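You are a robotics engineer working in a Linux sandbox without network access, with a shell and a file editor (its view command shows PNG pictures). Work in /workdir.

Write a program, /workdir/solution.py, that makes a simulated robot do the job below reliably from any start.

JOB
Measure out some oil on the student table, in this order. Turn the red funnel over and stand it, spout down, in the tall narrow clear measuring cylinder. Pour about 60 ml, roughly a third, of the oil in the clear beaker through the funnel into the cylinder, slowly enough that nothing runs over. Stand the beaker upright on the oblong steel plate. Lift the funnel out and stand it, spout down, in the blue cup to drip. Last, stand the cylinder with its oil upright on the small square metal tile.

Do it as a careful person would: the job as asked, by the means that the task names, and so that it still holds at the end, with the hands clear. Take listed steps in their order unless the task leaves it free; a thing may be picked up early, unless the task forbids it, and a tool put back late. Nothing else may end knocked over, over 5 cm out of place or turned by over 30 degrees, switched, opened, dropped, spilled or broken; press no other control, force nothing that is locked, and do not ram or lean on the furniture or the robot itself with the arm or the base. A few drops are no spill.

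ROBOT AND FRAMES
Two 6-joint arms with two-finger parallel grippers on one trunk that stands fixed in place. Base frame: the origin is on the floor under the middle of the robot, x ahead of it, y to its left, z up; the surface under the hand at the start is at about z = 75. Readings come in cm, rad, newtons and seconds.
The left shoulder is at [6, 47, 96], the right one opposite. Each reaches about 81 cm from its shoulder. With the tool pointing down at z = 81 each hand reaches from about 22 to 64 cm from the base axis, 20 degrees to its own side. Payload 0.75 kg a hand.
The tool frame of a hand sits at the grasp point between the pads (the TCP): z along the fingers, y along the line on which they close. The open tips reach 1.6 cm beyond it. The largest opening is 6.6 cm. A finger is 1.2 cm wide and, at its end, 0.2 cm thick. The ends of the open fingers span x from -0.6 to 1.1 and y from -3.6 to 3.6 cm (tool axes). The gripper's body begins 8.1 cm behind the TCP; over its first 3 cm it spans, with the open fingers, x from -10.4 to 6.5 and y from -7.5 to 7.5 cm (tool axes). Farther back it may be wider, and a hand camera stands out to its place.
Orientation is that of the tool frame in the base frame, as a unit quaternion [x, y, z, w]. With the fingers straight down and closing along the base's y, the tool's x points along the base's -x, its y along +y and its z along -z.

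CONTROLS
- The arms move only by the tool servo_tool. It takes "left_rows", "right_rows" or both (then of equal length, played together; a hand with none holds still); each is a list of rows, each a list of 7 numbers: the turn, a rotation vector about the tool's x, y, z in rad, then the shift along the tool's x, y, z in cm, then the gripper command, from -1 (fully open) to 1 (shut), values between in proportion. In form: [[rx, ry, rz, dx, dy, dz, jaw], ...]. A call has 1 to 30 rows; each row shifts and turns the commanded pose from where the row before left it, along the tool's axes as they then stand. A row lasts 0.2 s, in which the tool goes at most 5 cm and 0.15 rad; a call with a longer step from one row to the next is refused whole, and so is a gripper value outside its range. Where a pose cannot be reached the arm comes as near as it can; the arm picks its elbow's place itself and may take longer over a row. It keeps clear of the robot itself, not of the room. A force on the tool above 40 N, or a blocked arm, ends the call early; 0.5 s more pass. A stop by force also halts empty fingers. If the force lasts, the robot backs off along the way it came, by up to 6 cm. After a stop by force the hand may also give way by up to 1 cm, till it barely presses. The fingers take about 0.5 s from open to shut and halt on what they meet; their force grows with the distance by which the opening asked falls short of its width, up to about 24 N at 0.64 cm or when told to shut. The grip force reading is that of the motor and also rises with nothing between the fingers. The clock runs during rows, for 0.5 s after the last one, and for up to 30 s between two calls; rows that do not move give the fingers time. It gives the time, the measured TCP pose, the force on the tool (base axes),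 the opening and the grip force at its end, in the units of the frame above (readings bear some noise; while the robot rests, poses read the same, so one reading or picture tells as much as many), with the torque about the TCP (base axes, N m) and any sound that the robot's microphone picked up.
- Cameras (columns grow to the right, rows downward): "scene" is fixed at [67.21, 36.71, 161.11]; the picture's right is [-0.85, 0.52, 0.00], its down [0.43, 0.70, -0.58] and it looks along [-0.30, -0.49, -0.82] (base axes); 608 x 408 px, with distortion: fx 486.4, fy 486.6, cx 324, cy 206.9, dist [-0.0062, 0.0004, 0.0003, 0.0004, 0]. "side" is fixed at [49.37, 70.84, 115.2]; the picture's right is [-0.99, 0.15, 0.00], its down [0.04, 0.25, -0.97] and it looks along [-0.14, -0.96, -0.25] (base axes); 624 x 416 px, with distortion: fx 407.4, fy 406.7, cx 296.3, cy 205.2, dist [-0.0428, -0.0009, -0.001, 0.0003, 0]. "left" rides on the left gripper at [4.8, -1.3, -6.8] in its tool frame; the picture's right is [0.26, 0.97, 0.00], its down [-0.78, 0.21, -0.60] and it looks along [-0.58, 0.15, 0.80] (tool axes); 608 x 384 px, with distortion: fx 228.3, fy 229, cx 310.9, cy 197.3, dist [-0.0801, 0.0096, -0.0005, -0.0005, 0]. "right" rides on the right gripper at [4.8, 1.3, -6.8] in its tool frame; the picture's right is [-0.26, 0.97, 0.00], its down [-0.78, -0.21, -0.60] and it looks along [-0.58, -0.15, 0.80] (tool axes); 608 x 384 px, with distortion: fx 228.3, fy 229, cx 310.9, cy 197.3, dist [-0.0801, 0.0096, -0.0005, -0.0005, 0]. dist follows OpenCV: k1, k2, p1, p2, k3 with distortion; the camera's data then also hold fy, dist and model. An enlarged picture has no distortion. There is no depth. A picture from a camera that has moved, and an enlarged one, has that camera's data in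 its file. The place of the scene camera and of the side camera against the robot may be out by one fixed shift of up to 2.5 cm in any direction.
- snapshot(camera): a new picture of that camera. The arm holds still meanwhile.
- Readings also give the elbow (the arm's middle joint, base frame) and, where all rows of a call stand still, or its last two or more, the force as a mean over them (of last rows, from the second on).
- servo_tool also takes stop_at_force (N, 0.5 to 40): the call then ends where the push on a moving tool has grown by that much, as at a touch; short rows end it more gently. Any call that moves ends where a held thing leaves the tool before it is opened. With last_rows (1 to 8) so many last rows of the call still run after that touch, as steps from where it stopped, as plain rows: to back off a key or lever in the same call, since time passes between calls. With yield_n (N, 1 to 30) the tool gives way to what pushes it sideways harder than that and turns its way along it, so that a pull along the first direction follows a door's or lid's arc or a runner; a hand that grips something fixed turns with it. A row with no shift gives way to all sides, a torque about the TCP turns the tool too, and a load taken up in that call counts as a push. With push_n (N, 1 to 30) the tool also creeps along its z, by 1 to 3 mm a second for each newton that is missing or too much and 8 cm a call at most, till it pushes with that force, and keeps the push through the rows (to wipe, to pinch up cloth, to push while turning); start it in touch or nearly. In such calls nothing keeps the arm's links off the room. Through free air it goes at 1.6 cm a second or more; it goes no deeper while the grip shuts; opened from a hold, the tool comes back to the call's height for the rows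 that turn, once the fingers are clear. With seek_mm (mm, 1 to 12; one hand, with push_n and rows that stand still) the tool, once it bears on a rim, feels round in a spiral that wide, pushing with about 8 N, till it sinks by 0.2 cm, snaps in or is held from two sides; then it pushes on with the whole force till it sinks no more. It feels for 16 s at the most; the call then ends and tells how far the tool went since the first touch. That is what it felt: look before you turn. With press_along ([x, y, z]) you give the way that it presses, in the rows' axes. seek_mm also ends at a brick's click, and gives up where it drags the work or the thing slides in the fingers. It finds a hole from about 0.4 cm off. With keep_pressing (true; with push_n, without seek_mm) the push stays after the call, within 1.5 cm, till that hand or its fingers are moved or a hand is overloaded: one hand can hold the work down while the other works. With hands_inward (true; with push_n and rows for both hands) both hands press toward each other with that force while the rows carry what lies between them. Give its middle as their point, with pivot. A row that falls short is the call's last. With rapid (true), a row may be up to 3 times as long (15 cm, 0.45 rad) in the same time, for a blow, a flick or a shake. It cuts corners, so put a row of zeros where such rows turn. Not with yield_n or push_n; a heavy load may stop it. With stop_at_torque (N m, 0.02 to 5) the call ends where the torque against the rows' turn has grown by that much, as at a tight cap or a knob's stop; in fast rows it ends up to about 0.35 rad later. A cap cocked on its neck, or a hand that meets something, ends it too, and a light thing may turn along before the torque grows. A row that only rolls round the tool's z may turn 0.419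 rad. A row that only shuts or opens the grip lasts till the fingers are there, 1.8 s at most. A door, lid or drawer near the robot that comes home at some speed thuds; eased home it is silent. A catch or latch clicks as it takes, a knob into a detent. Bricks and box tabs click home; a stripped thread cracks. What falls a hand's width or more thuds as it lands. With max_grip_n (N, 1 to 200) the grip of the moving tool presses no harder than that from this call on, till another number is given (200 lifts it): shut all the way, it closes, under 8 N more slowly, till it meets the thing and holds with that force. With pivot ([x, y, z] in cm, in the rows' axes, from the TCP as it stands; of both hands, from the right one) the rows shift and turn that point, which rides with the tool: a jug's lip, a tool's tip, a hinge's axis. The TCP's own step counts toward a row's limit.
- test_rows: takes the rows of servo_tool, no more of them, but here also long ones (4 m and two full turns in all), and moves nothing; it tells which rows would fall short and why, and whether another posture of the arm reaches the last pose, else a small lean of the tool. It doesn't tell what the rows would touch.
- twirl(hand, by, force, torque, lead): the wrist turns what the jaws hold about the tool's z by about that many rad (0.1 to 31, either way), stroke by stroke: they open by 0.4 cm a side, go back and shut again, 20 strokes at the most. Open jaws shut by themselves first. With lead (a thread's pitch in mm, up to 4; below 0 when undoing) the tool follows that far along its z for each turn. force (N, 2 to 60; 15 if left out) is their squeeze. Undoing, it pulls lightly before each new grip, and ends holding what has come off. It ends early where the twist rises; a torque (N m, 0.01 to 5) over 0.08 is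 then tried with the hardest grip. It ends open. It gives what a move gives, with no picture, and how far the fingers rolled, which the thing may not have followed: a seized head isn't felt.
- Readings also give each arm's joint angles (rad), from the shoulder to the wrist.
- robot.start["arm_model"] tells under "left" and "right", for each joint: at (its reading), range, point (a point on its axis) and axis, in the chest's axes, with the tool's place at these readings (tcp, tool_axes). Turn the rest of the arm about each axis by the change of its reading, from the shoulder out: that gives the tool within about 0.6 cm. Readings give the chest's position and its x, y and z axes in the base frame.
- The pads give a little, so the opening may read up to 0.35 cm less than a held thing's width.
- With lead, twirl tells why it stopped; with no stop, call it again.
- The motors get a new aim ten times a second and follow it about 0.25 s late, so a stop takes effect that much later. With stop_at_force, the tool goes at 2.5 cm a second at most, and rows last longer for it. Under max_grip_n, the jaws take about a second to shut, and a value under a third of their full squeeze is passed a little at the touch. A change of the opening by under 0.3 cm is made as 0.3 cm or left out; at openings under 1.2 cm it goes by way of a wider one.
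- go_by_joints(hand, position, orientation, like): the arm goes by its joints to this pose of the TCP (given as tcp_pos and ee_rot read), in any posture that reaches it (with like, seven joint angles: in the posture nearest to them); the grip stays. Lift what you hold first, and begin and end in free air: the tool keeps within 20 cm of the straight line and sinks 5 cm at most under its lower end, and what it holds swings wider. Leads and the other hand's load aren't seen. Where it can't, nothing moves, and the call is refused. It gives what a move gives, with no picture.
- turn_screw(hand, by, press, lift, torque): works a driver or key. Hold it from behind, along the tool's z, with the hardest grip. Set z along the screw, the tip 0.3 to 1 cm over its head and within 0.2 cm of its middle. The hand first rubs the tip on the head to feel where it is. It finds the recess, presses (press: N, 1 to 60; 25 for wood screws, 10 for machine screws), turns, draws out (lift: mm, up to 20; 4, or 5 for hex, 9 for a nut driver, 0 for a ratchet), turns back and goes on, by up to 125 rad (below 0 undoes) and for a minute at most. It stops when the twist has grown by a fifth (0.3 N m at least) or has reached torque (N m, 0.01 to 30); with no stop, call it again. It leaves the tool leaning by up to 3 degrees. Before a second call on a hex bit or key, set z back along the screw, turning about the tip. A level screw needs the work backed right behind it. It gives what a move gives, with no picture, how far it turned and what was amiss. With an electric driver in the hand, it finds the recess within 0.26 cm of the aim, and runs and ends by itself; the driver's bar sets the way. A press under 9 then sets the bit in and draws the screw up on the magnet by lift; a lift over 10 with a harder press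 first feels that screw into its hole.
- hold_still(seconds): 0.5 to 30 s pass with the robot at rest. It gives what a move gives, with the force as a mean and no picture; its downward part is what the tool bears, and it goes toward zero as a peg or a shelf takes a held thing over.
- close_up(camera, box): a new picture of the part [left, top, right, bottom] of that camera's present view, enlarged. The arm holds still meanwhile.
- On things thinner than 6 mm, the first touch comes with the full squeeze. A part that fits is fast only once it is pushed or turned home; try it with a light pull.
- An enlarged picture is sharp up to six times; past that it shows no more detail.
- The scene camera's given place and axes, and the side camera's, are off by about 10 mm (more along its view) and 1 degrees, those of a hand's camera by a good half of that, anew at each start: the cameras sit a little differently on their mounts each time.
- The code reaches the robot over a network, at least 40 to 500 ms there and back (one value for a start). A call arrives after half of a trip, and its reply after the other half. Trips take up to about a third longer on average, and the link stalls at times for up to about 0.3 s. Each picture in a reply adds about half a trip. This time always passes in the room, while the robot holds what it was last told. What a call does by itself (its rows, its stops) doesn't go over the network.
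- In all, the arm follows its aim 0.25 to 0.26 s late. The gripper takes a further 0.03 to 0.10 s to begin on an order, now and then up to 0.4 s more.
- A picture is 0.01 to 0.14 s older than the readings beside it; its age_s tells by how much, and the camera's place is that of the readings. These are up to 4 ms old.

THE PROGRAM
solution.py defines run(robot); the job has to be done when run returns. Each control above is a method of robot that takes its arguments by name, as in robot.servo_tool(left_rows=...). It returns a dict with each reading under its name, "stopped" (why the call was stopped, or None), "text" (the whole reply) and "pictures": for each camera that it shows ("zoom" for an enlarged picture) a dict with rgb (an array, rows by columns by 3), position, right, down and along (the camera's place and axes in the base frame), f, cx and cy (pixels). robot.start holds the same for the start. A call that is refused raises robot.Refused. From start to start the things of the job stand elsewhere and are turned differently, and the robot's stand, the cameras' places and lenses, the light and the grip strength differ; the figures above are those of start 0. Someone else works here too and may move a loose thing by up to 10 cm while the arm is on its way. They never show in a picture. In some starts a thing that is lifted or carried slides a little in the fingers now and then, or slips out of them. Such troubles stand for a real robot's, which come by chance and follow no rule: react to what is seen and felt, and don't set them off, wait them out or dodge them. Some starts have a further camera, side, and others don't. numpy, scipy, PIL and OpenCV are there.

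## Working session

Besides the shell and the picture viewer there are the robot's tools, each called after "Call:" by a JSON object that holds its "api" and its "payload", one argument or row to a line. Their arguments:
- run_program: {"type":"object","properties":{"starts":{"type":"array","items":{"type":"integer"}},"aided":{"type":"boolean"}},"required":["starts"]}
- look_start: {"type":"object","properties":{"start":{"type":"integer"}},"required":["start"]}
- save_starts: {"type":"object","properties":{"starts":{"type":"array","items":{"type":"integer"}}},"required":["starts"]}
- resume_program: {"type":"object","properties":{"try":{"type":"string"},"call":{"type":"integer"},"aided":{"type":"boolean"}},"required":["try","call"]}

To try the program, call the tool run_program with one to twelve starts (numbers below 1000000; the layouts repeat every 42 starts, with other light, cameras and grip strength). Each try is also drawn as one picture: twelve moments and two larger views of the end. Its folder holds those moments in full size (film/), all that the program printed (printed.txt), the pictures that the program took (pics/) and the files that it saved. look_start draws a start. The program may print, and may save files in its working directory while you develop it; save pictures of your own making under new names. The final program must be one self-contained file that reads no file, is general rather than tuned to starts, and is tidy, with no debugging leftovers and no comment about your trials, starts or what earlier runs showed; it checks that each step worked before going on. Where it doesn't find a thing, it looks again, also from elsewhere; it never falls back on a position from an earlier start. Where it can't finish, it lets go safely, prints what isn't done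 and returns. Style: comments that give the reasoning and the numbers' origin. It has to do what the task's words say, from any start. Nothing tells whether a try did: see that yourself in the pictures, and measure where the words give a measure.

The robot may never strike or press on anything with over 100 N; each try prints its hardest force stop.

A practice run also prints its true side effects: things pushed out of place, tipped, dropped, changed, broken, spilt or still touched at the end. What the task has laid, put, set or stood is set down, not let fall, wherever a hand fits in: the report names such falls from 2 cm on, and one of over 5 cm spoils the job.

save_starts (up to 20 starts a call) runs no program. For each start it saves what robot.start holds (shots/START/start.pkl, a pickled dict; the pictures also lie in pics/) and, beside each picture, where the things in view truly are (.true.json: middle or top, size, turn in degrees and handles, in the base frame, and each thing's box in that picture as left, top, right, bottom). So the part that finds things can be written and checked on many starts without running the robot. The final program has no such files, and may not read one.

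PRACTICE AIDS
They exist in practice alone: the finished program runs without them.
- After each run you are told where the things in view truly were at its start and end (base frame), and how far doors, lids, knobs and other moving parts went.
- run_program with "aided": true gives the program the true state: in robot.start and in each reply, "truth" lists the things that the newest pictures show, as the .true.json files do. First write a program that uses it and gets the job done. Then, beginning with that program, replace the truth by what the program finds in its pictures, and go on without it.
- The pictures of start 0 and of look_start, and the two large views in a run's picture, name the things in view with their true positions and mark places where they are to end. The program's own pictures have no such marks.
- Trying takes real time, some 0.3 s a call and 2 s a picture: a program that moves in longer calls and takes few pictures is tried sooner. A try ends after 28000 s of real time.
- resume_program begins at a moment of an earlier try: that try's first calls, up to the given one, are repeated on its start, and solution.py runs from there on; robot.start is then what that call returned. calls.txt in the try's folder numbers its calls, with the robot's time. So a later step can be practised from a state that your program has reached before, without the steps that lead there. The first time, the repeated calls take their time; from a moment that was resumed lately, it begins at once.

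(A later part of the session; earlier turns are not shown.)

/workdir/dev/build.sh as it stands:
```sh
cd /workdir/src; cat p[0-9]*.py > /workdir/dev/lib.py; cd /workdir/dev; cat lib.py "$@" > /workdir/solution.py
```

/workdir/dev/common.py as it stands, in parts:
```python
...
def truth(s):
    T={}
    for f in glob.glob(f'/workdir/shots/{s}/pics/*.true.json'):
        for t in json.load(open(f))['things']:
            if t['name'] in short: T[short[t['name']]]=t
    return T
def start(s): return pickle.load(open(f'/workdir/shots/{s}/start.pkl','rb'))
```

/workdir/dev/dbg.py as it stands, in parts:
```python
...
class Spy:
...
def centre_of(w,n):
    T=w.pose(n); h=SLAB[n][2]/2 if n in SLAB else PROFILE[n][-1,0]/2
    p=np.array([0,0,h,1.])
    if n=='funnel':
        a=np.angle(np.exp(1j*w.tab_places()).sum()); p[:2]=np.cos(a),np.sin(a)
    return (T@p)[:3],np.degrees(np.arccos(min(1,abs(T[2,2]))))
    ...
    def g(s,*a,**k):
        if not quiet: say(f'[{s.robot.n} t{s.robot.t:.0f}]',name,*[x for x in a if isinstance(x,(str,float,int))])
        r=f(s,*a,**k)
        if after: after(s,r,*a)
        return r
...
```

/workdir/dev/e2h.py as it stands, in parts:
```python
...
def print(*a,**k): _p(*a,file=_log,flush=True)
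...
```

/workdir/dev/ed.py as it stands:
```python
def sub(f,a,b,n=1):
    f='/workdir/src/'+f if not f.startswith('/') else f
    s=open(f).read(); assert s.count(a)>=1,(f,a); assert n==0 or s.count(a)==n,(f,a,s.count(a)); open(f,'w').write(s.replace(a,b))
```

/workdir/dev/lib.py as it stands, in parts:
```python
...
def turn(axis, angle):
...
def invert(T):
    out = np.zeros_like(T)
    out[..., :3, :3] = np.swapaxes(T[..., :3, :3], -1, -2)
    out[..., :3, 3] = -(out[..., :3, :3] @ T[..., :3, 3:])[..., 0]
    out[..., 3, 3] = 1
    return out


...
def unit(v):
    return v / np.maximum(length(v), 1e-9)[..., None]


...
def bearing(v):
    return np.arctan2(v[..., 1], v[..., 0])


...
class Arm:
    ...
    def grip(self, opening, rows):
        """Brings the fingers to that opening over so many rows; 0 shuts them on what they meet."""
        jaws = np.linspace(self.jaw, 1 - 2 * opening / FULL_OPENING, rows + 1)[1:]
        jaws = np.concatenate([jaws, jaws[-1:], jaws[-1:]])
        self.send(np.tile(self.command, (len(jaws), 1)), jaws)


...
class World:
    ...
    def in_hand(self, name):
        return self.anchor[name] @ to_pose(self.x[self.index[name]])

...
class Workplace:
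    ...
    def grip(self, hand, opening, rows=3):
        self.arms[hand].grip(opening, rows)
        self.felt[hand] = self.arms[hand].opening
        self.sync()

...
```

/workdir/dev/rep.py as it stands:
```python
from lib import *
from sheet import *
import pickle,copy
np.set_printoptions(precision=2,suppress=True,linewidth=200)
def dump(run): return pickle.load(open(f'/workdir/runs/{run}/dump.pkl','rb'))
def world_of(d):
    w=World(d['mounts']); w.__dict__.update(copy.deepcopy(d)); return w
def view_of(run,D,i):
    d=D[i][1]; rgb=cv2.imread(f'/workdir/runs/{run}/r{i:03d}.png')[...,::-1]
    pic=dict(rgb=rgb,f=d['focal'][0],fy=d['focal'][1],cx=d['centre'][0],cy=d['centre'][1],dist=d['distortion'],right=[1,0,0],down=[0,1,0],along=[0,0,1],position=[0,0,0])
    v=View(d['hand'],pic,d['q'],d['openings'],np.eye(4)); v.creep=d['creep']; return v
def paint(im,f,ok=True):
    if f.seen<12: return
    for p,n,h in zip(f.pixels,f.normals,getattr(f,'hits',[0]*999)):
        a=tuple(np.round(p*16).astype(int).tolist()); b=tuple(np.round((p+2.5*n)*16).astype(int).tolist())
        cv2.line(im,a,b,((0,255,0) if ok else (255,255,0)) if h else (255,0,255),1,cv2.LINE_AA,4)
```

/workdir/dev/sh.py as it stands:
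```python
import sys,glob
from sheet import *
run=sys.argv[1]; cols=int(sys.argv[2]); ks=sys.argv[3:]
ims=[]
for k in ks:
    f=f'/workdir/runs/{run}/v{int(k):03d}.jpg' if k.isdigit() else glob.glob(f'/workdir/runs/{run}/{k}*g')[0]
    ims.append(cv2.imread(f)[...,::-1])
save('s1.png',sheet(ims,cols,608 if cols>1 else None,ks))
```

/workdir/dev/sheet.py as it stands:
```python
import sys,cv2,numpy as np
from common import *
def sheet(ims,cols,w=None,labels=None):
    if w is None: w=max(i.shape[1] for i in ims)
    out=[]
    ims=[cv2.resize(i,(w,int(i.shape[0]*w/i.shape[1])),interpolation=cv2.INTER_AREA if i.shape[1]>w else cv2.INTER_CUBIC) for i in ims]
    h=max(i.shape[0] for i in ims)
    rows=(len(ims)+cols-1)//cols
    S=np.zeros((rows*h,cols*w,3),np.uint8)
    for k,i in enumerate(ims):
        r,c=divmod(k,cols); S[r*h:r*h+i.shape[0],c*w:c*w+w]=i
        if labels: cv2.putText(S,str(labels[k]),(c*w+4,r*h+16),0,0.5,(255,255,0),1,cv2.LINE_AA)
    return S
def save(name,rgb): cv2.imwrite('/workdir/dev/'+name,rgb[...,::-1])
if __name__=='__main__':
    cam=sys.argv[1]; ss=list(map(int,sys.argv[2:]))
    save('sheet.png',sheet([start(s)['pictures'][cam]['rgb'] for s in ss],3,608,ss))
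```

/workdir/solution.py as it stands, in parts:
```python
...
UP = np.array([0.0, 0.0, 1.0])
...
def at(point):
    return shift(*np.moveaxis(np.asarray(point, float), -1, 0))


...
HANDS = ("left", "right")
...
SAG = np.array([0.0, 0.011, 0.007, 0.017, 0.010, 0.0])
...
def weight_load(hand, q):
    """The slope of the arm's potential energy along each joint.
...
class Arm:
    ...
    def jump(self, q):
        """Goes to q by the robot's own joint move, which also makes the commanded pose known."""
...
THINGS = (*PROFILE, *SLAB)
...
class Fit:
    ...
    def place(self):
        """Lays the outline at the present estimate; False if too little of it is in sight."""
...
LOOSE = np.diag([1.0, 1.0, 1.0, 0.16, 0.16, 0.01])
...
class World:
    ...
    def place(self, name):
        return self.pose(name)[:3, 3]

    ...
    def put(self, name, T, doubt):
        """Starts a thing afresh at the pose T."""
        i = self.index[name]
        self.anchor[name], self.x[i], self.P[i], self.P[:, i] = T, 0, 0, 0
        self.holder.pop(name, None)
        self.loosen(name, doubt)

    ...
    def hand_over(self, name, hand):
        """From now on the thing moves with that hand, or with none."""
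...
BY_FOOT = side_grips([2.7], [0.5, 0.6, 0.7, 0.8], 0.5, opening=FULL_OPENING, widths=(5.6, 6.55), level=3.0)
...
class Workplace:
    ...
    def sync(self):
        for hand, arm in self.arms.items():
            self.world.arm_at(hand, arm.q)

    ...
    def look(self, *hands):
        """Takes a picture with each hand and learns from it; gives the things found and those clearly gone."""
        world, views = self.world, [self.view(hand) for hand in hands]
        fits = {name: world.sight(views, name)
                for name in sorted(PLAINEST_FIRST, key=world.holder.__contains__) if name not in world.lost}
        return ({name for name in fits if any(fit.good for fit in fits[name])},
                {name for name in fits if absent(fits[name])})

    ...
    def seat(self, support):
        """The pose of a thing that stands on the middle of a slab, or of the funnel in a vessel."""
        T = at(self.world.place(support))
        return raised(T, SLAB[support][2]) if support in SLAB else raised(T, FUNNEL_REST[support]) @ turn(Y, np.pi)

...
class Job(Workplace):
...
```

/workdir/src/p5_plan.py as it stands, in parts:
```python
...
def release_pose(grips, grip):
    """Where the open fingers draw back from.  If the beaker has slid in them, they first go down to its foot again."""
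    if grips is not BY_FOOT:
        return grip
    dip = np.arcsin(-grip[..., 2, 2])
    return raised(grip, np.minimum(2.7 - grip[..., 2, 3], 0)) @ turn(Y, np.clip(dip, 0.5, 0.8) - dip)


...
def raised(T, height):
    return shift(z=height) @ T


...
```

```bash
cd /workdir; sed -n 84,108p runs/026_start502/calls.txt; ls runs/026_start502/pics | sed -n 30,50p; ls runs | grep 502; for r in runs/0{27,28,29,30}_start502; do echo $r; cat $r/printed.txt | cut -c1-250 | head -24; done; cat runs/030_start502/solution.py | tail -30
```

```text
84 174.0 s servo_tool
85 174.9 s servo_tool
86 175.1 s snapshot
87 177.1 s servo_tool
88 178.1 s servo_tool
89 179.1 s servo_tool
90 180.3 s servo_tool
91 180.4 s snapshot
92 180.7 s snapshot
93 184.5 s servo_tool
94 186.7 s servo_tool
95 190.9 s servo_tool
96 191.0 s snapshot
97 191.2 s snapshot
98 195.6 s servo_tool
99 200.0 s servo_tool
100 203.8 s servo_tool
101 203.9 s snapshot
102 204.1 s snapshot
103 208.5 s servo_tool
104 208.6 s snapshot
105 208.7 s snapshot
106 211.2 s servo_tool
107 211.3 s snapshot
108 211.5 s snapshot
033_right.png
041_right.json
041_right.png
042_left.json
042_left.png
048_right.json
048_right.png
049_left.json
049_left.png
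053_left.json
053_left.png
055_left.json
055_left.png
061_left.json
061_left.png
069_left.json
069_left.png
070_right.json
070_right.png
074_left.json
074_left.png
026_start502
027_start502
028_start502
029_start502
030_start502
031_start502
runs/027_start502
{'stopped': None, 'time': 203.8, 'left_tcp_pos': [52.31, 20.07, 102.25], 'left_ee_rot': [0.11, 0.883, -0.041, 0.454], 'left_wrist_force': [2.6, 1.6, -10.5], 'left_moment': [-0.3, -0.06, -0.2], 'left_gripper_width': 6.02, 'left_gripper_force': 28.2, '
width: 6.6
right_gripper_force: 0.1
right_joint angles: [0.529, 0.197, 0.0, 1.799, 0.78, 0.744, -1.248]
right_elbow: [16.09, -41.1, 124.28]
left joints allow a turn about the tool's z of: [4.014, -1.92]
chest position: [0.0, 0.0, 96.01]
chest axes: [[1.0, 0.0, 0.0], [0.0, 1.0, 0.0], [0.0, 0.0, 1.0]]
{'name': 'funnel', 'centre': [49.4, 8.1, 91.3], 'size': [13.5, 11.5, 12.5], 'yaw': -27.0, 'tilt': 180, 'foot_top_z': [85.0, 97.6]}
{'name': 'measuring cylinder', 'centre': [48.5, 8.6, 83.5], 'size': [5.2, 5.1, 17.0], 'yaw': -74.0, 'tilt': 0, 'foot_top_z': [75.0, 92.0]}
{'name': 'fresh oil beaker', 'centre': [51.6, 20.3, 99.1], 'size': [6.8, 6.6, 9.0], 'yaw': 143.0, 'tilt': 35, 'foot_top_z': [93.0, 105.2]}
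runs/028_start502
{'stopped': None, 'time': 200.0, 'left_tcp_pos': [53.46, 23.13, 92.6], 'left_ee_rot': [0.243, 0.864, -0.087, 0.432], 'left_wrist_force': [4.9, 3.1, -5.9], 'left_moment': [-0.18, -0.16, -0.27], 'left_gripper_width': 6.02, 'left_gripper_force': 28.2, '
dth: 6.6
right_gripper_force: 0.1
right_joint angles: [0.529, 0.195, 0.0, 1.801, 0.778, 0.744, -1.248]
right_elbow: [16.09, -41.1, 124.28]
left joints allow a turn about the tool's z of: [5.934, -3.491]
chest position: [0.0, 0.0, 96.01]
chest axes: [[1.0, 0.0, 0.0], [0.0, 1.0, 0.0], [0.0, 0.0, 1.0]]
{'name': 'funnel', 'centre': [49.4, 8.1, 91.3], 'size': [13.5, 11.5, 12.5], 'yaw': -27.0, 'tilt': 180, 'foot_top_z': [85.0, 97.6]}
{'name': 'measuring cylinder', 'centre': [48.5, 8.6, 83.5], 'size': [5.2, 5.1, 17.0], 'yaw': -74.0, 'tilt': 0, 'foot_top_z': [75.0, 92.0]}
{'name': 'fresh oil beaker', 'centre': [52.7, 23.8, 89.6], 'size': [6.8, 6.6, 9.0], 'yaw': 127.0, 'tilt': 34, 'foot_top_z': [83.5, 95.7]}
runs/029_start502
{'stopped': None, 'time': 195.6, 'left_tcp_pos': [45.9, 17.34, 81.75], 'left_ee_rot': [0.481, 0.746, -0.217, 0.406], 'left_wrist_force': [9.7, -3.7, -12.6], 'left_moment': [-0.3, -0.05, -0.03], 'left_gripper_width': 6.26, 'left_gripper_force': 28.2, 
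dth: 6.6
right_gripper_force: 0.1
right_joint angles: [0.532, 0.194, 0.0, 1.803, 0.777, 0.74, -1.246]
right_elbow: [15.99, -41.1, 124.28]
right joints allow a turn about the tool's z of: [4.189, -1.745]
chest position: [0.0, 0.0, 96.01]
chest axes: [[1.0, 0.0, 0.0], [0.0, 1.0, 0.0], [0.0, 0.0, 1.0]]
{'name': 'funnel', 'centre': [49.4, 8.1, 91.3], 'size': [13.5, 11.5, 12.5], 'yaw': -27.0, 'tilt': 180, 'foot_top_z': [85.0, 97.6]}
{'name': 'measuring cylinder', 'centre': [48.5, 8.6, 83.5], 'size': [5.2, 5.1, 17.0], 'yaw': -74.0, 'tilt': 0, 'foot_top_z': [75.0, 92.0]}
{'name': 'fresh oil beaker', 'centre': [46.2, 17.7, 83.8], 'size': [6.8, 6.6, 9.0], 'yaw': 99.0, 'tilt': 0, 'foot_top_z': [79.2, 88.3]}
runs/030_start502
1 196.4 [46.05, 17.78, 81.75] 6.26 27.6 [0.35 0.32 1.95] 2 [79.1, 88.4]
2 197.6 [46.77, 18.04, 82.51] 6.43 27.6 [ 0.23  0.46 -2.11] 24 [74.5, 86.3]
3 198.6 [47.21, 18.4, 82.77] 6.43 28.1 [ 0.09  0.5  -2.17] 23 [74.8, 86.5]
4 199.5 [47.82, 18.63, 83.41] 6.43 27.8 [ 0.08  0.47 -2.21] 23 [75.4, 87.1]
5 200.4 [48.39, 18.89, 84.03] 6.43 27.7 [ 0.11  0.51 -2.23] 23 [76.0, 87.7]
6 201.3 [49.0, 19.19, 84.71] 6.43 28.4 [ 0.    0.51 -2.21] 22 [76.7, 88.3]
7 202.4 [49.59, 19.64, 85.31] 6.43 28.5 [ 0.01  0.56 -2.21] 22 [77.3, 88.9]
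8 203.3 [50.03, 20.05, 86.0] 6.43 28.3 [-0.03  0.55 -2.3 ] 21 [78.0, 89.5]
9 204.2 [50.41, 20.37, 86.68] 6.43 28.0 [-0.01  0.53 -2.28] 21 [78.6, 90.2]
10 205.3 [50.92, 20.77, 87.38] 6.43 28.2 [-0.12  0.53 -2.28] 21 [79.3, 90.9]
11 206.2 [51.27, 21.09, 88.06] 6.43 27.8 [-0.07  0.51 -2.26] 21 [80.0, 91.5]
12 207.2 [51.79, 21.59, 88.96] 6.43 27.8 [-0.09  0.51 -2.36] 21 [80.9, 92.4]
13 208.1 [52.03, 22.09, 89.51] 6.43 27.7 [-0.13  0.51 -2.31] 21 [81.4, 92.9]
14 209.1 [52.42, 22.47, 90.31] 6.43 28.2 [-0.12  0.43 -2.41] 21 [82.2, 93.7]
15 210.1 [52.7, 22.89, 91.1] 6.43 27.4 [-0.2   0.41 -2.4 ] 21 [82.9, 94.4]
16 211.0 [52.94, 23.35, 91.76] 6.43 28.1 [-0.24  0.45 -2.46] 21 [83.5, 95.0]
            if not calm:
                calm = self.attempt(self.recover)
            elif self.steps_left():
                calm = self.attempt(self.next_step)
            else:
                calm = self.attempt(self.stand_clear)
                if calm and not self.steps_left():
                    break
        else:
            self.put_away()
            self.attempt(self.stand_clear)
        left = [words for words, _, _ in self.steps_left()]
        if self.pouring_over and abs(self.poured - WANTED) > 10:
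            left.append(f"measure out {WANTED:.0f} ml")
        print(f"Poured about {self.poured:.0f} ml.", "Not done: " + "; ".join(left) + "." if left else "All is done.")


def run(robot):
    Job(robot).run()

def run(robot):
    np.set_printoptions(precision=2,suppress=True,linewidth=200)
    rd=dict(robot.start); a=Arm(robot,'left',rd); a.jaw=1.0
    q0=a.q; q1=np.array([0.463,0.269,1.967,-0.956,-0.012,0.873])
    n=16
    for k in range(1,n+1):
        try: a.send((q0+(q1-q0)*k/n)[None],1.0)
        except Trouble as t: print(t); break
        r=robot.snapshot(camera='scene'); t=[t for t in r['truth'] if t['name']=='fresh oil beaker'][0]
        print(k,rd['time'],rd['left_tcp_pos'],rd['left_gripper_width'],rd['left_gripper_force'],np.subtract(t['centre'],rd['left_tcp_pos']),t['tilt'],t['foot_top_z'])
```

```bash
cd /workdir/dev; python3 - <<'E'
from rep import *
import base64,zlib
D=dump('031_start502')
k=[i for i,d in enumerate(D) if d[2] and 'beaker' in d[2]['holder']][2]
w=D[k][2]; print(k,w['holder'],w['fill'],D[k][3]['beaker'],D[k][3]['cylinder']); W=world_of(w); print(W.place('cylinder'),W.place('beaker'))
blob=base64.b64encode(zlib.compress(pickle.dumps(w))).decode()
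open('res502.py','w').write('''
import base64,zlib
BLOB=%r
_init2=Job.__init__
def init2(s,robot):
    robot.start['pictures']={h:robot.snapshot(camera=h)['pictures'][h] for h in HANDS}
    _init2(s,robot)
Job.__init__=init2
def survey(s):
    w=s.world; w.__dict__.update(pickle.loads(zlib.decompress(base64.b64decode(BLOB))))
    s.first_places=[w.place(n) for n in THINGS]
    a=s.arms['left']; a.jaw=1.0; s.grips['left']=BY_FOOT; s.felt['left']=a.opening
    for a in s.arms.values(): a.command=a.q+SAG*weight_load(a.hand,a.q)+np.array([0,-0.02,0,0,0,0])*(a.hand=='left')
    s.arms['right'].jump(s.arms['right'].q)
    s.sync(); off=(centre_of(w,'plate')[0]-s.robot.truth['plate']['centre'])*[1,1,0]
    w.put('funnel',s.seat('cylinder'),0.5*LOOSE); w.tab_votes[:]=0
    w.put('beaker',at(np.array(s.robot.truth['beaker']['centre'])+off-4.5*UP),0.3*LOOSE); w.hand_over('beaker','left')
    s.look(*HANDS); s.arms['left'].jump(s.arms['left'].q-np.array([0,0.02,0,0,0,0])); s.sync(); s.look(*HANDS)
Job.survey=survey
'''%blob)
E
bash build.sh dbg.py res502.py; wc -c ../solution.py
```

```text
37 {'beaker': 'left'} {'beaker': np.float64(5.751597045392356), 'cylinder': 0.0} {'name': 'fresh oil beaker', 'centre': [58.1, 24.6, 99.9], 'size': [6.8, 6.6, 9.0], 'yaw': 91.0, 'tilt': 6, 'foot_top_z': [95.1, 104.7]} {'name': 'measuring cylinder', 'centre': [48.5, 8.6, 83.5], 'size': [5.2, 5.1, 17.0], 'yaw': -74.0, 'tilt': 0, 'foot_top_z': [75.0, 92.0]}
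[49.09  8.69 74.99] [58.76 24.59 95.56]
163171 ../solution.py
```

Call:
{"api": "resume_program", "payload": {
  "try": "026_start502",
  "call": 98,
  "aided": true
}}

```text
start 502: the program ran to its end; ended at 690 s after 264 calls; force stops 0; side effects: none; picture: runs/039_start502/film.png
truly, at the start (base frame, cm): funnel middle [35.6, -12.4, 81.2], turned 134.0 degrees; measuring cylinder middle [48.5, 8.6, 83.5], turned -74.0 degrees; fresh oil beaker middle [46.6, 17.9, 79.5], turned 102.0 degrees; steel slide plate middle [59.9, 19.9, 75.6], turned 16.0 degrees; condensate cup middle [52.0, -12.5, 79.5], turned 142.0 degrees; polished metal tile middle [31.6, 9.2, 75.4], turned -92.0 degrees; index card middle [33.0, 42.0, 75.1], turned -86.0 degrees
truly, at the end (base frame, cm): funnel middle [51.5, -13.5, 82.0], turned -115.0 degrees; measuring cylinder middle [31.9, 9.1, 84.4], turned -124.0 degrees; valve stand middle [769.3, -223.5, 115.4], turned -90.0 degrees; fresh oil beaker middle [60.1, 19.7, 80.7], turned -172.0 degrees; steel slide plate middle [59.9, 19.9, 75.6], turned 16.0 degrees; condensate cup middle [52.0, -12.5, 79.5], turned 142.0 degrees; polished metal tile middle [31.6, 9.2, 75.4], turned -92.0 degrees; index card middle [33.0, 42.0, 75.1], turned -86.0 degrees; index card middle [50.0, 40.0, 75.1], turned -96.0 degrees
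Trouble: the beaker has slid in the fingers
Poured about 58 ml. All is done.
```

```bash
cd /workdir; head -70 runs/039_start502/log.txt | cut -c1-190; grep WIDTHS runs/039_start502/log.txt
```

```text
   v0 l  pla 45/52 bea 48/55
   v1 r  cup 32/32 fun 67/70 pla 52/52 til 40/40 cyl 43/54 bea 46/55
   err  bea [ 0.55  0.13 -0.11] tilt 1/0 z79.2
   v2 l  pla 45/50 bea 47/56
   v3 r  cup 32/32 fun 68/70 pla 52/52 til 40/40 cyl 41/55 bea 45/55
   err  bea [ 0.55  0.1  -0.05] tilt 1/1 z79.2
[8 t198] pour
  [9] go r [ 0.41  0.46  1.4   0.78  1.1  -1.46] tcp [ 50. -15.  97.] miss 0.20
   err  fun [ 0.56  1.48 -0.03] cyl [ 0.52 -0.01 -0.01] bea [-1.77 -2.52  1.77] tilt 1/31 z75.9 pla [ 0.6   0.07 -0.02] cup [ 0.63 -0.05  0.03] til [ 0.45 -0.13  0.05]
[10] TROUBLE the beaker has slid in the fingers ['next_step', 'pour', 'go_near', 'follow', 'follow', 'feel']
[10 t208] recover
[11 t210] look_around
   locate beaker LOST
  [14] go r [ 1.13  0.41  1.37 -0.31  0.77  0.52] tcp [35.  4. 99.] miss 0.59
  [16] go r [ 1.41 -0.28  1.96 -0.65  0.84  0.93] tcp [ 21. -10. 111.] miss 0.16
  [18] go r [ 1.29  0.59  1.09 -0.51  1.03  0.95] tcp [31.  8. 98.] miss 0.19
  [20] go r [ 1.23  0.12  1.07 -0.26  1.41  0.43] tcp [ 27.  -4. 120.] miss 0.27
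   locate beaker [50.99 18.51 79.01]
   err  fun [-1.2   0.01  0.06] cyl [ 0.53  0.   -0.01] bea [ 0.63 -0.07  0.24] tilt 29/31 z76.5 pla [ 0.66  0.15 -0.02] cup [ 0.62 -0.07  0.03] til [ 0.45 -0.09  0.05]
   v10 l  cup 19/19 fun 23/25 pla 31/32 cyl 21/27 bea! 28/59
   v11 r  cup 47/49 fun 74/78 pla 15/15 cyl 43/51 bea 44/51
   err  bea [ 0.51 -0.02  0.29] tilt 29/31 z76.6
[23 t229] pour
[23 t229] put_away
[23 t229] set_down beaker
  [24] go r [ 1.52  0.48  1.65 -1.22  0.83  1.8 ] tcp [23.  6. 92.] miss 0.31
   v12 l  cup 20/20 fun 23/25 pla 30/31 cyl 21/25 bea! 25/59
   v13 r  cup 52/52 fun 60/62 pla 30/30 til 24/24 cyl 51/56 bea 37/56
   err  bea [0.59 0.01 0.2 ] tilt 29/31 z76.6
  [42] go l [ 0.83  0.38  1.78  2.57 -0.77 -1.82] tcp [44. 18. 87.] miss 0.48
   v14 l  cyl 26/33 bea 46/52
   v15 r  cup 52/52 fun 50/51 pla 32/34 til 28/28 cyl 64/64 bea* 56/61
   err  bea [ 0.37 -0.03  0.1 ] tilt 2/3 z78.7
   v16 l  cyl 20/27 bea 49/52
   v17 r  cup 52/52 fun 55/56 pla 30/31 til 28/28 cyl 64/64 bea 55/61
   err  bea [ 0.32 -0.08  0.05] tilt 0/3 z76.2
[50 t274] let_go beaker
   TRUTH 56 beaker [41.9, 18.0, 79.5] -> [40.5, 17.7, 80.2] tilt 16 yaw 168.0 167.0
   TRUTH 57 beaker [40.5, 17.7, 80.2] -> [41.4, 17.8, 79.7] tilt 5 yaw 167.0 168.0
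   TRUTH 58 beaker [41.4, 17.8, 79.7] -> [42.2, 17.9, 79.5] tilt 0 yaw 168.0 175.0
   v18 r  cup 52/52 fun 62/63 til 28/28 cyl 61/64
   v19 l  bea 42/55
   v20 r  cup 52/52 fun 62/63 til 28/28 cyl 61/64 bea 19/19
[61 t307] pour
[61 t307] pick beaker
  [63] go r [ 0.69  0.53  1.36  0.62  0.92 -1.16] tcp [44. -4. 93.] miss 0.16
  [66] go l [ 0.49  0.28  2.39  0.26 -0.84 -0.28] tcp [49. 29. 91.] miss 0.39
   v21 l 
   v22 r  fun 59/60 pla 52/52 til 40/40 cyl 48/54 bea 64/64
  [69] go l [ 0.27  0.5   2.28 -1.28 -0.81  0.35] tcp [41. 24. 80.] miss 0.17
   v23 l  fun 55/58 pla 49/52 til 40/40 cyl 19/21 bea 53/60
   v24 l  fun 35/41 pla 44/47 til 40/40 cyl! 11/15 bea 56/60
   gauge 5.60
   v26 l  fun! 13/16 pla 30/41 til 30/31 bea 50/60
  [80] shut left 6.32 miss 0.21
   v27 l  pla 37/38 til 31/31 bea 41/55
   v28 r  fun 58/60 pla 52/52 til 40/40 cyl 48/54 bea 48/57
   err  bea [ 0.28  0.27 -0.09] tilt 1/0 z79.2
  [85] go r [ 0.41  0.45  1.41  0.77  1.1  -1.44] tcp [ 49. -15.  98.] miss 0.09
  [91] go l [ 0.6   0.18  1.8  -1.03  0.2   1.07] tcp [ 55.  19. 103.] miss 0.55
   v29 l  bea 45/55
   v30 r  cup 17/17 fun 70/70 pla 52/52 til 40/40 cyl 46/55 bea 40/53
   err  bea [0.45 0.25 0.22] tilt 5/5 z99.5
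  [97] go l [ 1.    0.25  1.68 -1.05  0.66  1.31] tcp [ 45.   8. 102.] miss 0.48
   v31 l  fun 41/43 pla 24/24 bea 35/55
   v32 r  cup 17/17 fun 68/70 pla 52/52 til 40/40 cyl 44/54 bea 38/55
   err  bea [0.27 0.   0.11] tilt 1/1 z98.8
[99 t376] dose left
   [111 t403] v35 tilt 37.3/37 holds 173 fill 5.60 level 0.25 ml 1.3
   [114 t414] v36 tilt 47.5/48 holds 144 fill 5.55 level 0.25 ml 1.3
WIDTHS beaker 3:6.26 10:6.09 51:6.6 81:6.32 110:6.36 123:6.32 166:6.6
WIDTHS cylinder 235:4.83 256:6.6
```

```bash
cd /workdir/dev; python3 - <<'E'
from rep import *
D=dump('039_start502'); w=world_of(D[18][2]); w0=world_of(D[17][2]); g=invert(w0.in_hand('beaker')); f=turn(Z,-bearing(g[:3,2]))@g; print(f, np.arcsin(-g[2,2]))
E
sed -n '/^5[0-9] /p' ../runs/039_start502/servo.txt; python3 sh.py 039_start502 2 15 17 18 19
```

```text
[[-0.9   0.02  0.44  2.15]
 [ 0.03  1.   -0.    0.01]
 [-0.44  0.01 -0.9   7.64]
 [ 0.    0.    0.    1.  ]] 1.116144781127393
50 l 13 [ 0.83  0.48  1.78  2.48 -0.72 -1.72] [-0.  0. -0.  0. -0. -0.] miss 0.51 trim 0.007
51 l 7 [ 0.83  0.48  1.78  2.48 -0.72 -1.72] [-0.    0.01 -0.    0.   -0.   -0.  ] miss 0.23 trim 0.007
52 l 23 [ 0.86  0.51  1.82  2.31 -0.68 -1.54] [-0.    0.01 -0.    0.01  0.   -0.01] miss 0.14 trim 0.007
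53 l 23 [ 0.89  0.54  1.85  2.14 -0.67 -1.36] [-0.    0.01 -0.01  0.01  0.   -0.02] miss 0.28 trim 0.007
54 l 23 [ 0.91  0.59  1.87  1.97 -0.68 -1.17] [-0.01  0.   -0.01  0.02  0.01 -0.02] miss 0.31 trim 0.007
55 l 23 [ 0.94  0.64  1.89  1.8  -0.72 -0.98] [-0.01 -0.   -0.01  0.01  0.01 -0.01] miss 0.78 trim 0.007
56 l 16 [ 1.    0.59  1.93  1.82 -0.74 -0.93] [-0.01  0.04 -0.01  0.    0.01 -0.01] miss 0.69 trim 0.007
59 l 15 [ 1.08  0.48  1.98  1.92 -0.8  -0.99] [-0.    0.04 -0.01  0.01  0.   -0.01] miss 0.44 trim 0.007
```

View /workdir/dev/s1.png

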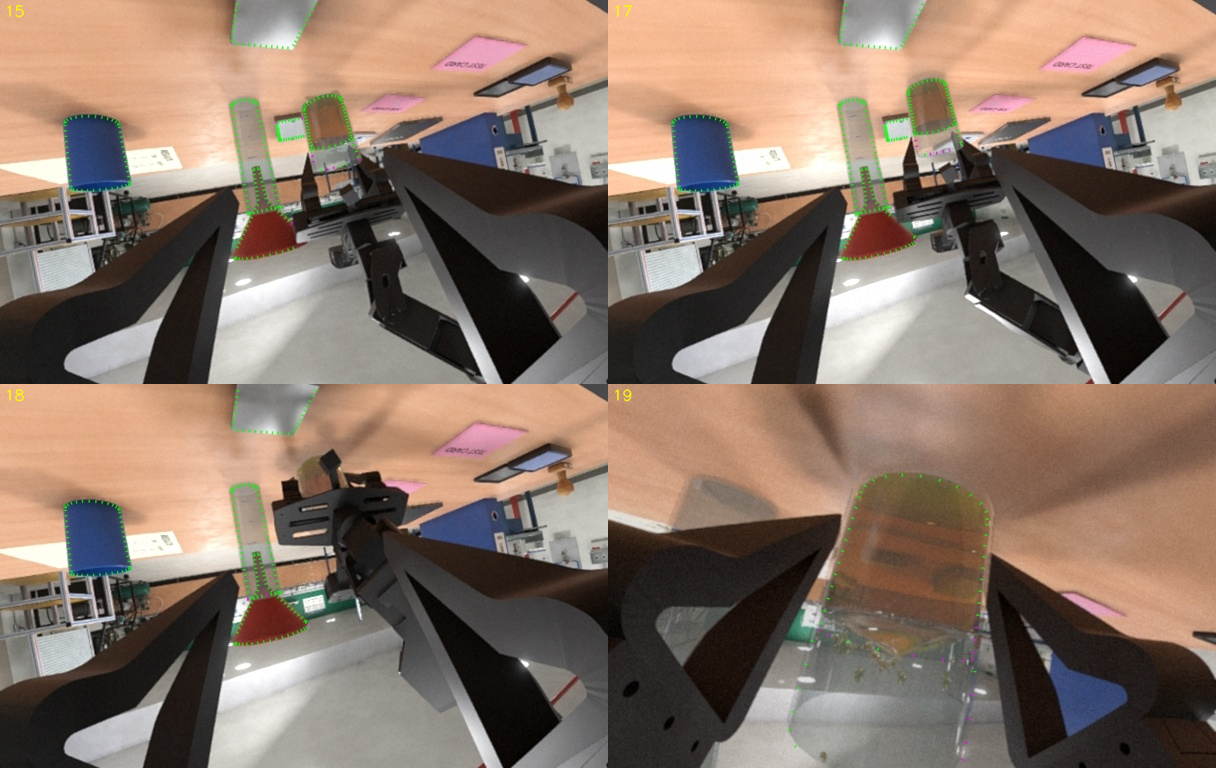

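```bash
cd /workdir; cat > /tmp/e4.py <<'E'
import sys; sys.path.insert(0,'/workdir/dev')
from ed import sub
sub('p5_plan.py','''    """Where the open fingers draw back from.  If the beaker has slid in them, they first go down to its foot again."""
    if grips is not BY_FOOT:
        return grip
    dip = np.arcsin(-grip[..., 2, 2])
    return raised(grip, np.minimum(2.7 - grip[..., 2, 3], 0)) @ turn(Y, np.clip(dip, 0.5, 0.8) - dip)
''','''    """Where the open fingers draw back from.  If the beaker has slid in them, they first go to its foot again."""
    if grips is not BY_FOOT:
        return grip
    dip, ahead = np.arcsin(-grip[..., 2, 2]), unit(grip[..., :3, 2] * [1, 1, 0])
    too_far = np.maximum(np.sum(grip[..., :3, 3] * ahead, -1, keepdims=True), 0)  # the palm would meet the rim
    too_high = np.maximum(grip[..., 2:3, 3] - 2.7, 0)
    return at(-too_far * ahead - too_high * UP) @ grip @ turn(Y, np.clip(dip, 0.5, 0.8) - dip)
''')
E
python3 /tmp/e4.py; bash dev/build.sh dbg.py res502.py; cd dev; python3 mock.py 3 > /tmp/m.txt; bash mm.sh /tmp/m.txt
```

```text
3  59 ml.  |cyl pick-1 R set_d-1 |fun pick-1 R pass_-2 set_d-1 |bea pick-11 L pour-4 dose:l set_d-4 <gene-1 |fun pick-4 R set_d-3 |cyl pick-1 L set_d-0 arms 5.88 room 0.20 body 1.66 table 1.35 lean -3.57 elbow 0.76 cpu 4 MB 107
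```

Call:
{"api": "resume_program", "payload": {
  "try": "026_start502",
  "call": 98,
  "aided": true
}}

```text
start 502: the program ran to its end; ended at 528 s after 196 calls; force stops 0; side effects: sample new is still touched; picture: runs/040_start502/film.png
truly, at the start (base frame, cm): funnel middle [35.6, -12.4, 81.2], turned 134.0 degrees; measuring cylinder middle [48.5, 8.6, 83.5], turned -74.0 degrees; fresh oil beaker middle [46.6, 17.9, 79.5], turned 102.0 degrees; steel slide plate middle [59.9, 19.9, 75.6], turned 16.0 degrees; condensate cup middle [52.0, -12.5, 79.5], turned 142.0 degrees; polished metal tile middle [31.6, 9.2, 75.4], turned -92.0 degrees; index card middle [33.0, 42.0, 75.1], turned -86.0 degrees
truly, at the end (base frame, cm): funnel middle [49.4, 8.1, 91.3], turned -27.0 degrees; measuring cylinder middle [48.5, 8.6, 83.5], turned -74.0 degrees; valve stand middle [769.3, -223.5, 115.4], turned -90.0 degrees; fresh oil beaker middle [48.8, 12.8, 105.0], turned 56.0 degrees; steel slide plate middle [59.9, 19.9, 75.6], turned 16.0 degrees; condensate cup middle [52.0, -12.5, 79.5], turned 142.0 degrees; polished metal tile middle [31.6, 9.2, 75.4], turned -92.0 degrees; index card middle [50.0, 40.0, 75.1], turned -96.0 degrees; index card middle [33.0, 42.0, 75.1], turned -86.0 degrees
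Trouble: the beaker has slid in the fingers
Trouble: the left arm was stopped (stopped in row 6 (left hand): the held thing left the tool; the commanded pose is now the measured one)
Trouble: not seen in place: beaker
Trouble: not found: beaker
Trouble: the left arm has no way to get there
Trouble: the left arm has no way to get there
Trouble: the left arm has no way to get there
Trouble: no place to put the beaker down
Trouble: the left arm has no way to get there
Trouble: the left arm has no way to get there
Trouble: the left arm has no way to get there
Trouble: no place to put the beaker down
Trouble: the left arm has no way to get there
Trouble: the left arm has no way to get there
Trouble: the left arm has no way to get there
Trouble: no place to put the beaker down
Trouble: the left arm has no way to get there
Trouble: the left arm has no way to get there
Trouble: the left arm has no way to get there
Trouble: no place to put the beaker down
Trouble: no place to put the beaker down
Trouble: no place to put the beaker down
Trouble: no place to put the beaker down
Trouble: no place to put the beaker down
Poured about 58 ml. Not done: stand the beaker on the plate; stand the funnel in the cup; stand the cylinder on the tile.
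```

```bash
cd /workdir; grep -v "^   v" runs/040_start502/log.txt | head -40 | cut -c1-190; bash dev/build.sh dbg.py inj2.py
```

```text
   err  bea [ 0.55  0.13 -0.11] tilt 1/0 z79.2
   err  bea [ 0.55  0.1  -0.05] tilt 1/1 z79.2
[8 t198] pour
  [9] go r [ 0.41  0.45  1.41  0.78  1.1  -1.45] tcp [ 50. -15.  97.] miss 0.13
   err  fun [ 0.57  1.49 -0.03] cyl [ 0.53 -0.03 -0.01] bea [-2.27 -2.32  1.87] tilt 1/19 z76.2 pla [ 0.6   0.06 -0.02] cup [ 0.63 -0.05  0.03] til [ 0.45 -0.14  0.05]
[10] TROUBLE the beaker has slid in the fingers ['next_step', 'pour', 'go_near', 'follow', 'follow', 'feel']
[10 t208] recover
[11 t209] look_around
   locate beaker LOST
  [14] go r [ 1.13  0.42  1.37 -0.31  0.77  0.51] tcp [35.  4. 99.] miss 0.44
  [16] go r [ 1.41 -0.27  1.95 -0.64  0.84  0.92] tcp [ 21. -10. 111.] miss 0.21
  [18] go r [ 1.29  0.59  1.1  -0.52  1.03  0.95] tcp [31.  8. 98.] miss 0.16
  [20] go r [ 1.23  0.12  1.07 -0.26  1.4   0.43] tcp [ 27.  -4. 120.] miss 0.68
   locate beaker [50.98 18.85 78.61]
   err  fun [-1.19  0.01  0.06] cyl [ 0.55  0.   -0.02] bea [0.59 0.1  0.21] tilt 21/19 z76.9 pla [ 0.67  0.11 -0.02] cup [ 0.61 -0.08  0.03] til [ 0.46 -0.09  0.05]
   err  bea [0.69 0.16 0.11] tilt 20/19 z76.9
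[23 t229] pour
[23 t229] put_away
[23 t229] set_down beaker
  [24] go r [ 1.26  0.26  1.33 -0.2   1.22  0.52] tcp [ 25.  -1. 105.] miss 0.21
   STOPPED 25 stopped in row 6 (left hand): the held thing left the tool; the commanded pose is now the measured one
   err  fun [-1.11  0.02 -0.03] cyl [ 0.62  0.01 -0.01] bea [0.29 0.52 2.78] tilt 21/15 z74.8 pla [ 0.68  0.11 -0.02] cup [ 0.6  -0.12  0.03] til [ 0.46 -0.08  0.05]
[26] TROUBLE the left arm was stopped (stopped in row 6 (left hand): the held thing left the tool; the commanded pose is now the measured one) ['next_step', 'pour', 'put_away', 'set_down', '
[26 t236] recover
[31 t248] look_around
   locate beaker LOST
  [34] go l [ 0.46 -0.08  1.54 -0.01  1.53 -0.14] tcp [ 39.  31. 110.] miss 0.14
  [36] go l [-0.35  0.19  1.16  0.38  1.82 -1.64] tcp [ 47.  54. 113.] miss 0.24
  [38] go r [ 1.32  0.44  1.37 -0.58  0.94  1.06] tcp [28.  5. 98.] miss 0.65
  [40] go r [ 0.74 -0.21  2.07  0.47  0.51 -0.61] tcp [ 35. -15. 106.] miss 0.90
   locate beaker [50.69 19.5  75.  ]
   err  fun [-1.25  0.19  0.06] cyl [ 0.59 -0.04 -0.02] bea [ 0.79 -0.1  -0.6 ] pla [ 0.66  0.06 -0.02] cup [ 0.61 -0.17  0.03] til [ 0.5  -0.04  0.05]
[41 t266] pour
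[41 t266] pick beaker
  [42] go r [ 1.2   0.09  1.89 -0.78  0.46  1.01] tcp [ 30.  -3. 101.] miss 1.11
  [45] go l [ 0.75  0.3   2.08 -1.24  0.95  1.6 ] tcp [46. 32. 89.] miss 0.27
   err  fun [-1.22  0.21  0.09] cyl [ 0.58 -0.05 -0.02] bea [ 0.78 -0.1  -0.6 ] pla [ 0.7   0.07 -0.02] cup [ 0.61 -0.16  0.03] til [ 0.5  -0.04  0.05]
[47] TROUBLE not seen in place: beaker ['next_step', 'pour', 'pick', 'go_near', 'confirm']
[47 t284] recover
[52 t295] look_around
```

```bash
cd /workdir; grep -v "^   v" runs/040_start502/log.txt | sed -n '41,135p' | cut -c1-190; grep WIDTHS runs/040_start502/log.txt
```

```text
   locate beaker LOST
  [55] go l [ 0.56  0.03  1.69 -0.03  1.28 -0.04] tcp [ 40.  27. 102.] miss 0.16
  [57] go l [-0.3   0.46  1.34  0.59  1.58 -2.02] tcp [52. 50. 97.] miss 0.36
  [59] go r [ 1.44  0.31  1.6  -0.93  0.87  1.42] tcp [ 25.   3. 100.] miss 0.89
  [62] go r [ 0.48  0.59  1.11  0.61  1.19 -1.23] tcp [ 52. -11.  98.] miss 0.80
   locate beaker LOST
   err  fun [-1.25  0.17  0.09] cyl [ 0.58 -0.08 -0.02] bea [ 0.78 -0.1  -0.6 ] pla [ 0.71  0.03 -0.02] cup [ 0.6  -0.19  0.04] til [ 0.5  -0.03  0.05]
[63] TROUBLE not found: beaker ['recover', 'look_around']
[63 t316] recover
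[65 t321] look_around
   locate beaker LOST
  [68] go l [ 0.56  0.04  1.7  -0.04  1.26 -0.04] tcp [ 41.  27. 101.] miss 0.25
  [70] go l [ 0.91 -0.29  1.4  -0.24  1.74  0.5 ] tcp [ 28.  27. 121.] miss 0.25
  [72] go r [ 0.48  0.58  1.11  0.61  1.19 -1.24] tcp [ 52. -12.  98.] miss 1.03
  [75] go r [ 1.44  0.31  1.6  -0.93  0.87  1.42] tcp [ 25.   3. 100.] miss 0.90
   locate beaker [50.79 19.18 75.  ]
   err  fun [-1.24  0.14  0.09] cyl [ 0.59 -0.12 -0.02] bea [ 0.89 -0.42 -0.6 ] pla [ 0.73 -0.02 -0.03] cup [ 0.59 -0.24  0.04] til [ 0.5  -0.03  0.05]
[76 t339] pour
[76 t339] pick beaker
  [77] go r [ 1.3  -0.22  2.01 -0.45  0.81  0.75] tcp [ 22. -11. 105.] miss 0.80
  [79] go l [ 0.94  0.17  2.02 -1.13  0.95  1.86] tcp [42. 23. 95.] miss 0.17
  [82] go l [ 0.9   0.55  2.04 -1.73  0.65  2.34] tcp [45. 19. 80.] miss 0.16
   TRUTH 89 beaker [50.0, 19.7, 80.1] -> [49.7, 20.2, 80.2] tilt 16 yaw 116.0 115.0
   TRUTH 90 beaker [49.7, 20.2, 80.2] -> [49.8, 19.9, 80.1] tilt 15 yaw 115.0 116.0
   gauge 5.57
   TRUTH 94 beaker [49.8, 19.9, 80.1] -> [50.1, 20.1, 80.3] tilt 12 yaw 116.0 120.0
  [95] shut left 6.29 miss 0.51
   err  bea [ 0.27 -0.03  0.17] tilt 7/12 z79.3
  [99] go r [ 0.78  0.14  1.68  0.21  0.76 -0.36] tcp [ 40. -10. 102.] miss 1.04
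  [104] go l [ 0.55  0.24  1.84 -0.62  0.53  0.98] tcp [53. 26. 94.] miss 0.94
   err  bea [ 0.29 -0.    0.28] tilt 5/1 z92.1
  [113] go l [ 0.54  0.33  1.5   0.56  0.78 -0.96] tcp [ 50.  13. 100.] miss 1.08
   err  bea [0.6  0.25 0.26] tilt 2/4 z98.0
[115 t402] dose left
   [126 t425] v48 tilt 36.7/37 holds 174 fill 5.57 level 0.25 ml 1.3
   [129 t435] v49 tilt 47.1/48 holds 145 fill 5.52 level 0.25 ml 1.3
   [132 t445] v50 tilt 55.2/56 holds 114 fill 5.52 level 2.11 ml 29.6
   [134 t450] v51 tilt 55.2/56 holds 114 fill 4.51 level 2.05 ml 28.7
   [137 t458] v52 tilt 61.2/62 holds 87 fill 4.55 level 3.87 ml 56.9
   [139 t463] v53 tilt 61.2/62 holds 87 fill 3.51 level 3.99 ml 58.8
   [147 t484] v54 tilt 0.2/2 holds 243 fill 3.44 level 3.95 ml 58.2
   gauge 3.28
[148 t484] set_down beaker plate
   err  fun [-0.98 -0.14  0.04] cyl [ 0.58  0.01 -0.02] bea [0.53 0.24 0.28] tilt 0/2 z99.7 pla [ 0.76 -0.03 -0.02] cup [ 0.67 -0.17  0.04] til [ 0.48 -0.01  0.05]
[148] TROUBLE the left arm has no way to get there ['next_step', 'move', 'set_down', 'choose']
[148 t484] recover
   err  bea [0.47 0.27 0.31] tilt 1/2 z99.7
[151 t486] set_down beaker plate
   err  fun [-0.54 -0.39  0.05] cyl [ 0.59  0.02 -0.02] bea [0.47 0.27 0.31] tilt 1/2 z99.7 pla [ 0.74 -0.03 -0.02] cup [ 0.65 -0.16  0.04] til [ 0.47 -0.    0.05]
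[151] TROUBLE the left arm has no way to get there ['next_step', 'move', 'set_down', 'choose']
[151 t486] recover
   err  bea [0.53 0.34 0.34] tilt 1/2 z99.7
[154 t488] set_down beaker plate
   err  fun [-0.54 -0.38  0.04] cyl [ 0.59  0.04 -0.02] bea [0.53 0.34 0.34] tilt 1/2 z99.7 pla [ 0.74 -0.03 -0.02] cup [ 0.64 -0.16  0.04] til [ 0.46 -0.    0.05]
[154] TROUBLE the left arm has no way to get there ['next_step', 'move', 'set_down', 'choose']
[154 t488] recover
   err  bea [0.5  0.24 0.34] tilt 2/2 z99.8
[157 t491] put_away
   err  fun [-0.54 -0.37  0.03] cyl [ 0.59  0.05 -0.02] bea [0.5  0.24 0.34] tilt 2/2 z99.8 pla [ 0.72 -0.03 -0.02] cup [ 0.62 -0.15  0.04] til [ 0.46 -0.01  0.05]
[157] TROUBLE no place to put the beaker down ['next_step', 'put_away']
[157 t491] recover
   err  bea [0.48 0.25 0.39] tilt 2/2 z99.8
[160 t494] set_down beaker plate
   err  fun [-0.53 -0.36  0.03] cyl [ 0.59  0.05 -0.02] bea [0.48 0.25 0.39] tilt 2/2 z99.8 pla [ 0.72 -0.02 -0.02] cup [ 0.62 -0.15  0.04] til [ 0.45 -0.01  0.05]
[160] TROUBLE the left arm has no way to get there ['next_step', 'move', 'set_down', 'choose']
[160 t494] recover
   err  bea [0.45 0.26 0.21] tilt 2/2 z99.9
[163 t496] set_down beaker plate
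   err  fun [-0.52 -0.36  0.03] cyl [ 0.6   0.06 -0.03] bea [0.45 0.26 0.21] tilt 2/2 z99.9 pla [ 0.72 -0.02 -0.02] cup [ 0.62 -0.15  0.04] til [0.46 0.   0.05]
[163] TROUBLE the left arm has no way to get there ['next_step', 'move', 'set_down', 'choose']
[163 t496] recover
   err  bea [0.45 0.25 0.36] tilt 2/3 z99.9
[166 t499] set_down beaker plate
   err  fun [-0.52 -0.35  0.03] cyl [ 0.6   0.07 -0.03] bea [0.45 0.25 0.36] tilt 2/3 z99.9 pla [ 0.73 -0.   -0.02] cup [ 0.62 -0.15  0.04] til [0.46 0.01 0.05]
[166] TROUBLE the left arm has no way to get there ['next_step', 'move', 'set_down', 'choose']
[166 t499] recover
   err  bea [0.44 0.26 0.24] tilt 2/3 z100.0
[169 t502] put_away
   err  fun [-0.52 -0.35  0.03] cyl [ 0.61  0.07 -0.03] bea [0.44 0.26 0.24] tilt 2/3 z100.0 pla [ 0.73 -0.   -0.02] cup [ 0.62 -0.15  0.05] til [0.45 0.01 0.05]
[169] TROUBLE no place to put the beaker down ['next_step', 'put_away']
[169 t502] recover
   err  bea [0.44 0.25 0.33] tilt 3/3 z100.0
[172 t504] set_down beaker plate
   err  fun [-0.53 -0.35  0.02] cyl [ 0.6   0.08 -0.03] bea [0.44 0.25 0.33] tilt 3/3 z100.0 pla [ 0.73  0.   -0.02] cup [ 0.62 -0.14  0.05] til [0.45 0.01 0.05]
[172] TROUBLE the left arm has no way to get there ['next_step', 'move', 'set_down', 'choose']
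[172 t504] recover
   err  bea [0.54 0.07 0.26] tilt 4/3 z100.0
[175 t507] set_down beaker plate
   err  fun [-0.53 -0.34  0.02] cyl [ 0.6   0.08 -0.03] bea [0.54 0.07 0.26] tilt 4/3 z100.0 pla [ 0.72  0.   -0.02] cup [ 0.62 -0.14  0.05] til [0.44 0.01 0.05]
[175] TROUBLE the left arm has no way to get there ['next_step', 'move', 'set_down', 'choose']
[175 t507] recover
   err  bea [0.54 0.08 0.35] tilt 4/3 z100.1
[178 t510] set_down beaker plate
   err  fun [-0.52 -0.32  0.02] cyl [ 0.6   0.09 -0.03] bea [0.54 0.08 0.35] tilt 4/3 z100.1 pla [ 0.72  0.01 -0.02] cup [ 0.62 -0.13  0.05] til [0.44 0.01 0.05]
[178] TROUBLE the left arm has no way to get there ['next_step', 'move', 'set_down', 'choose']
WIDTHS beaker 3:6.26 10:6.43 25:0.0 96:6.29 102:6.26
```

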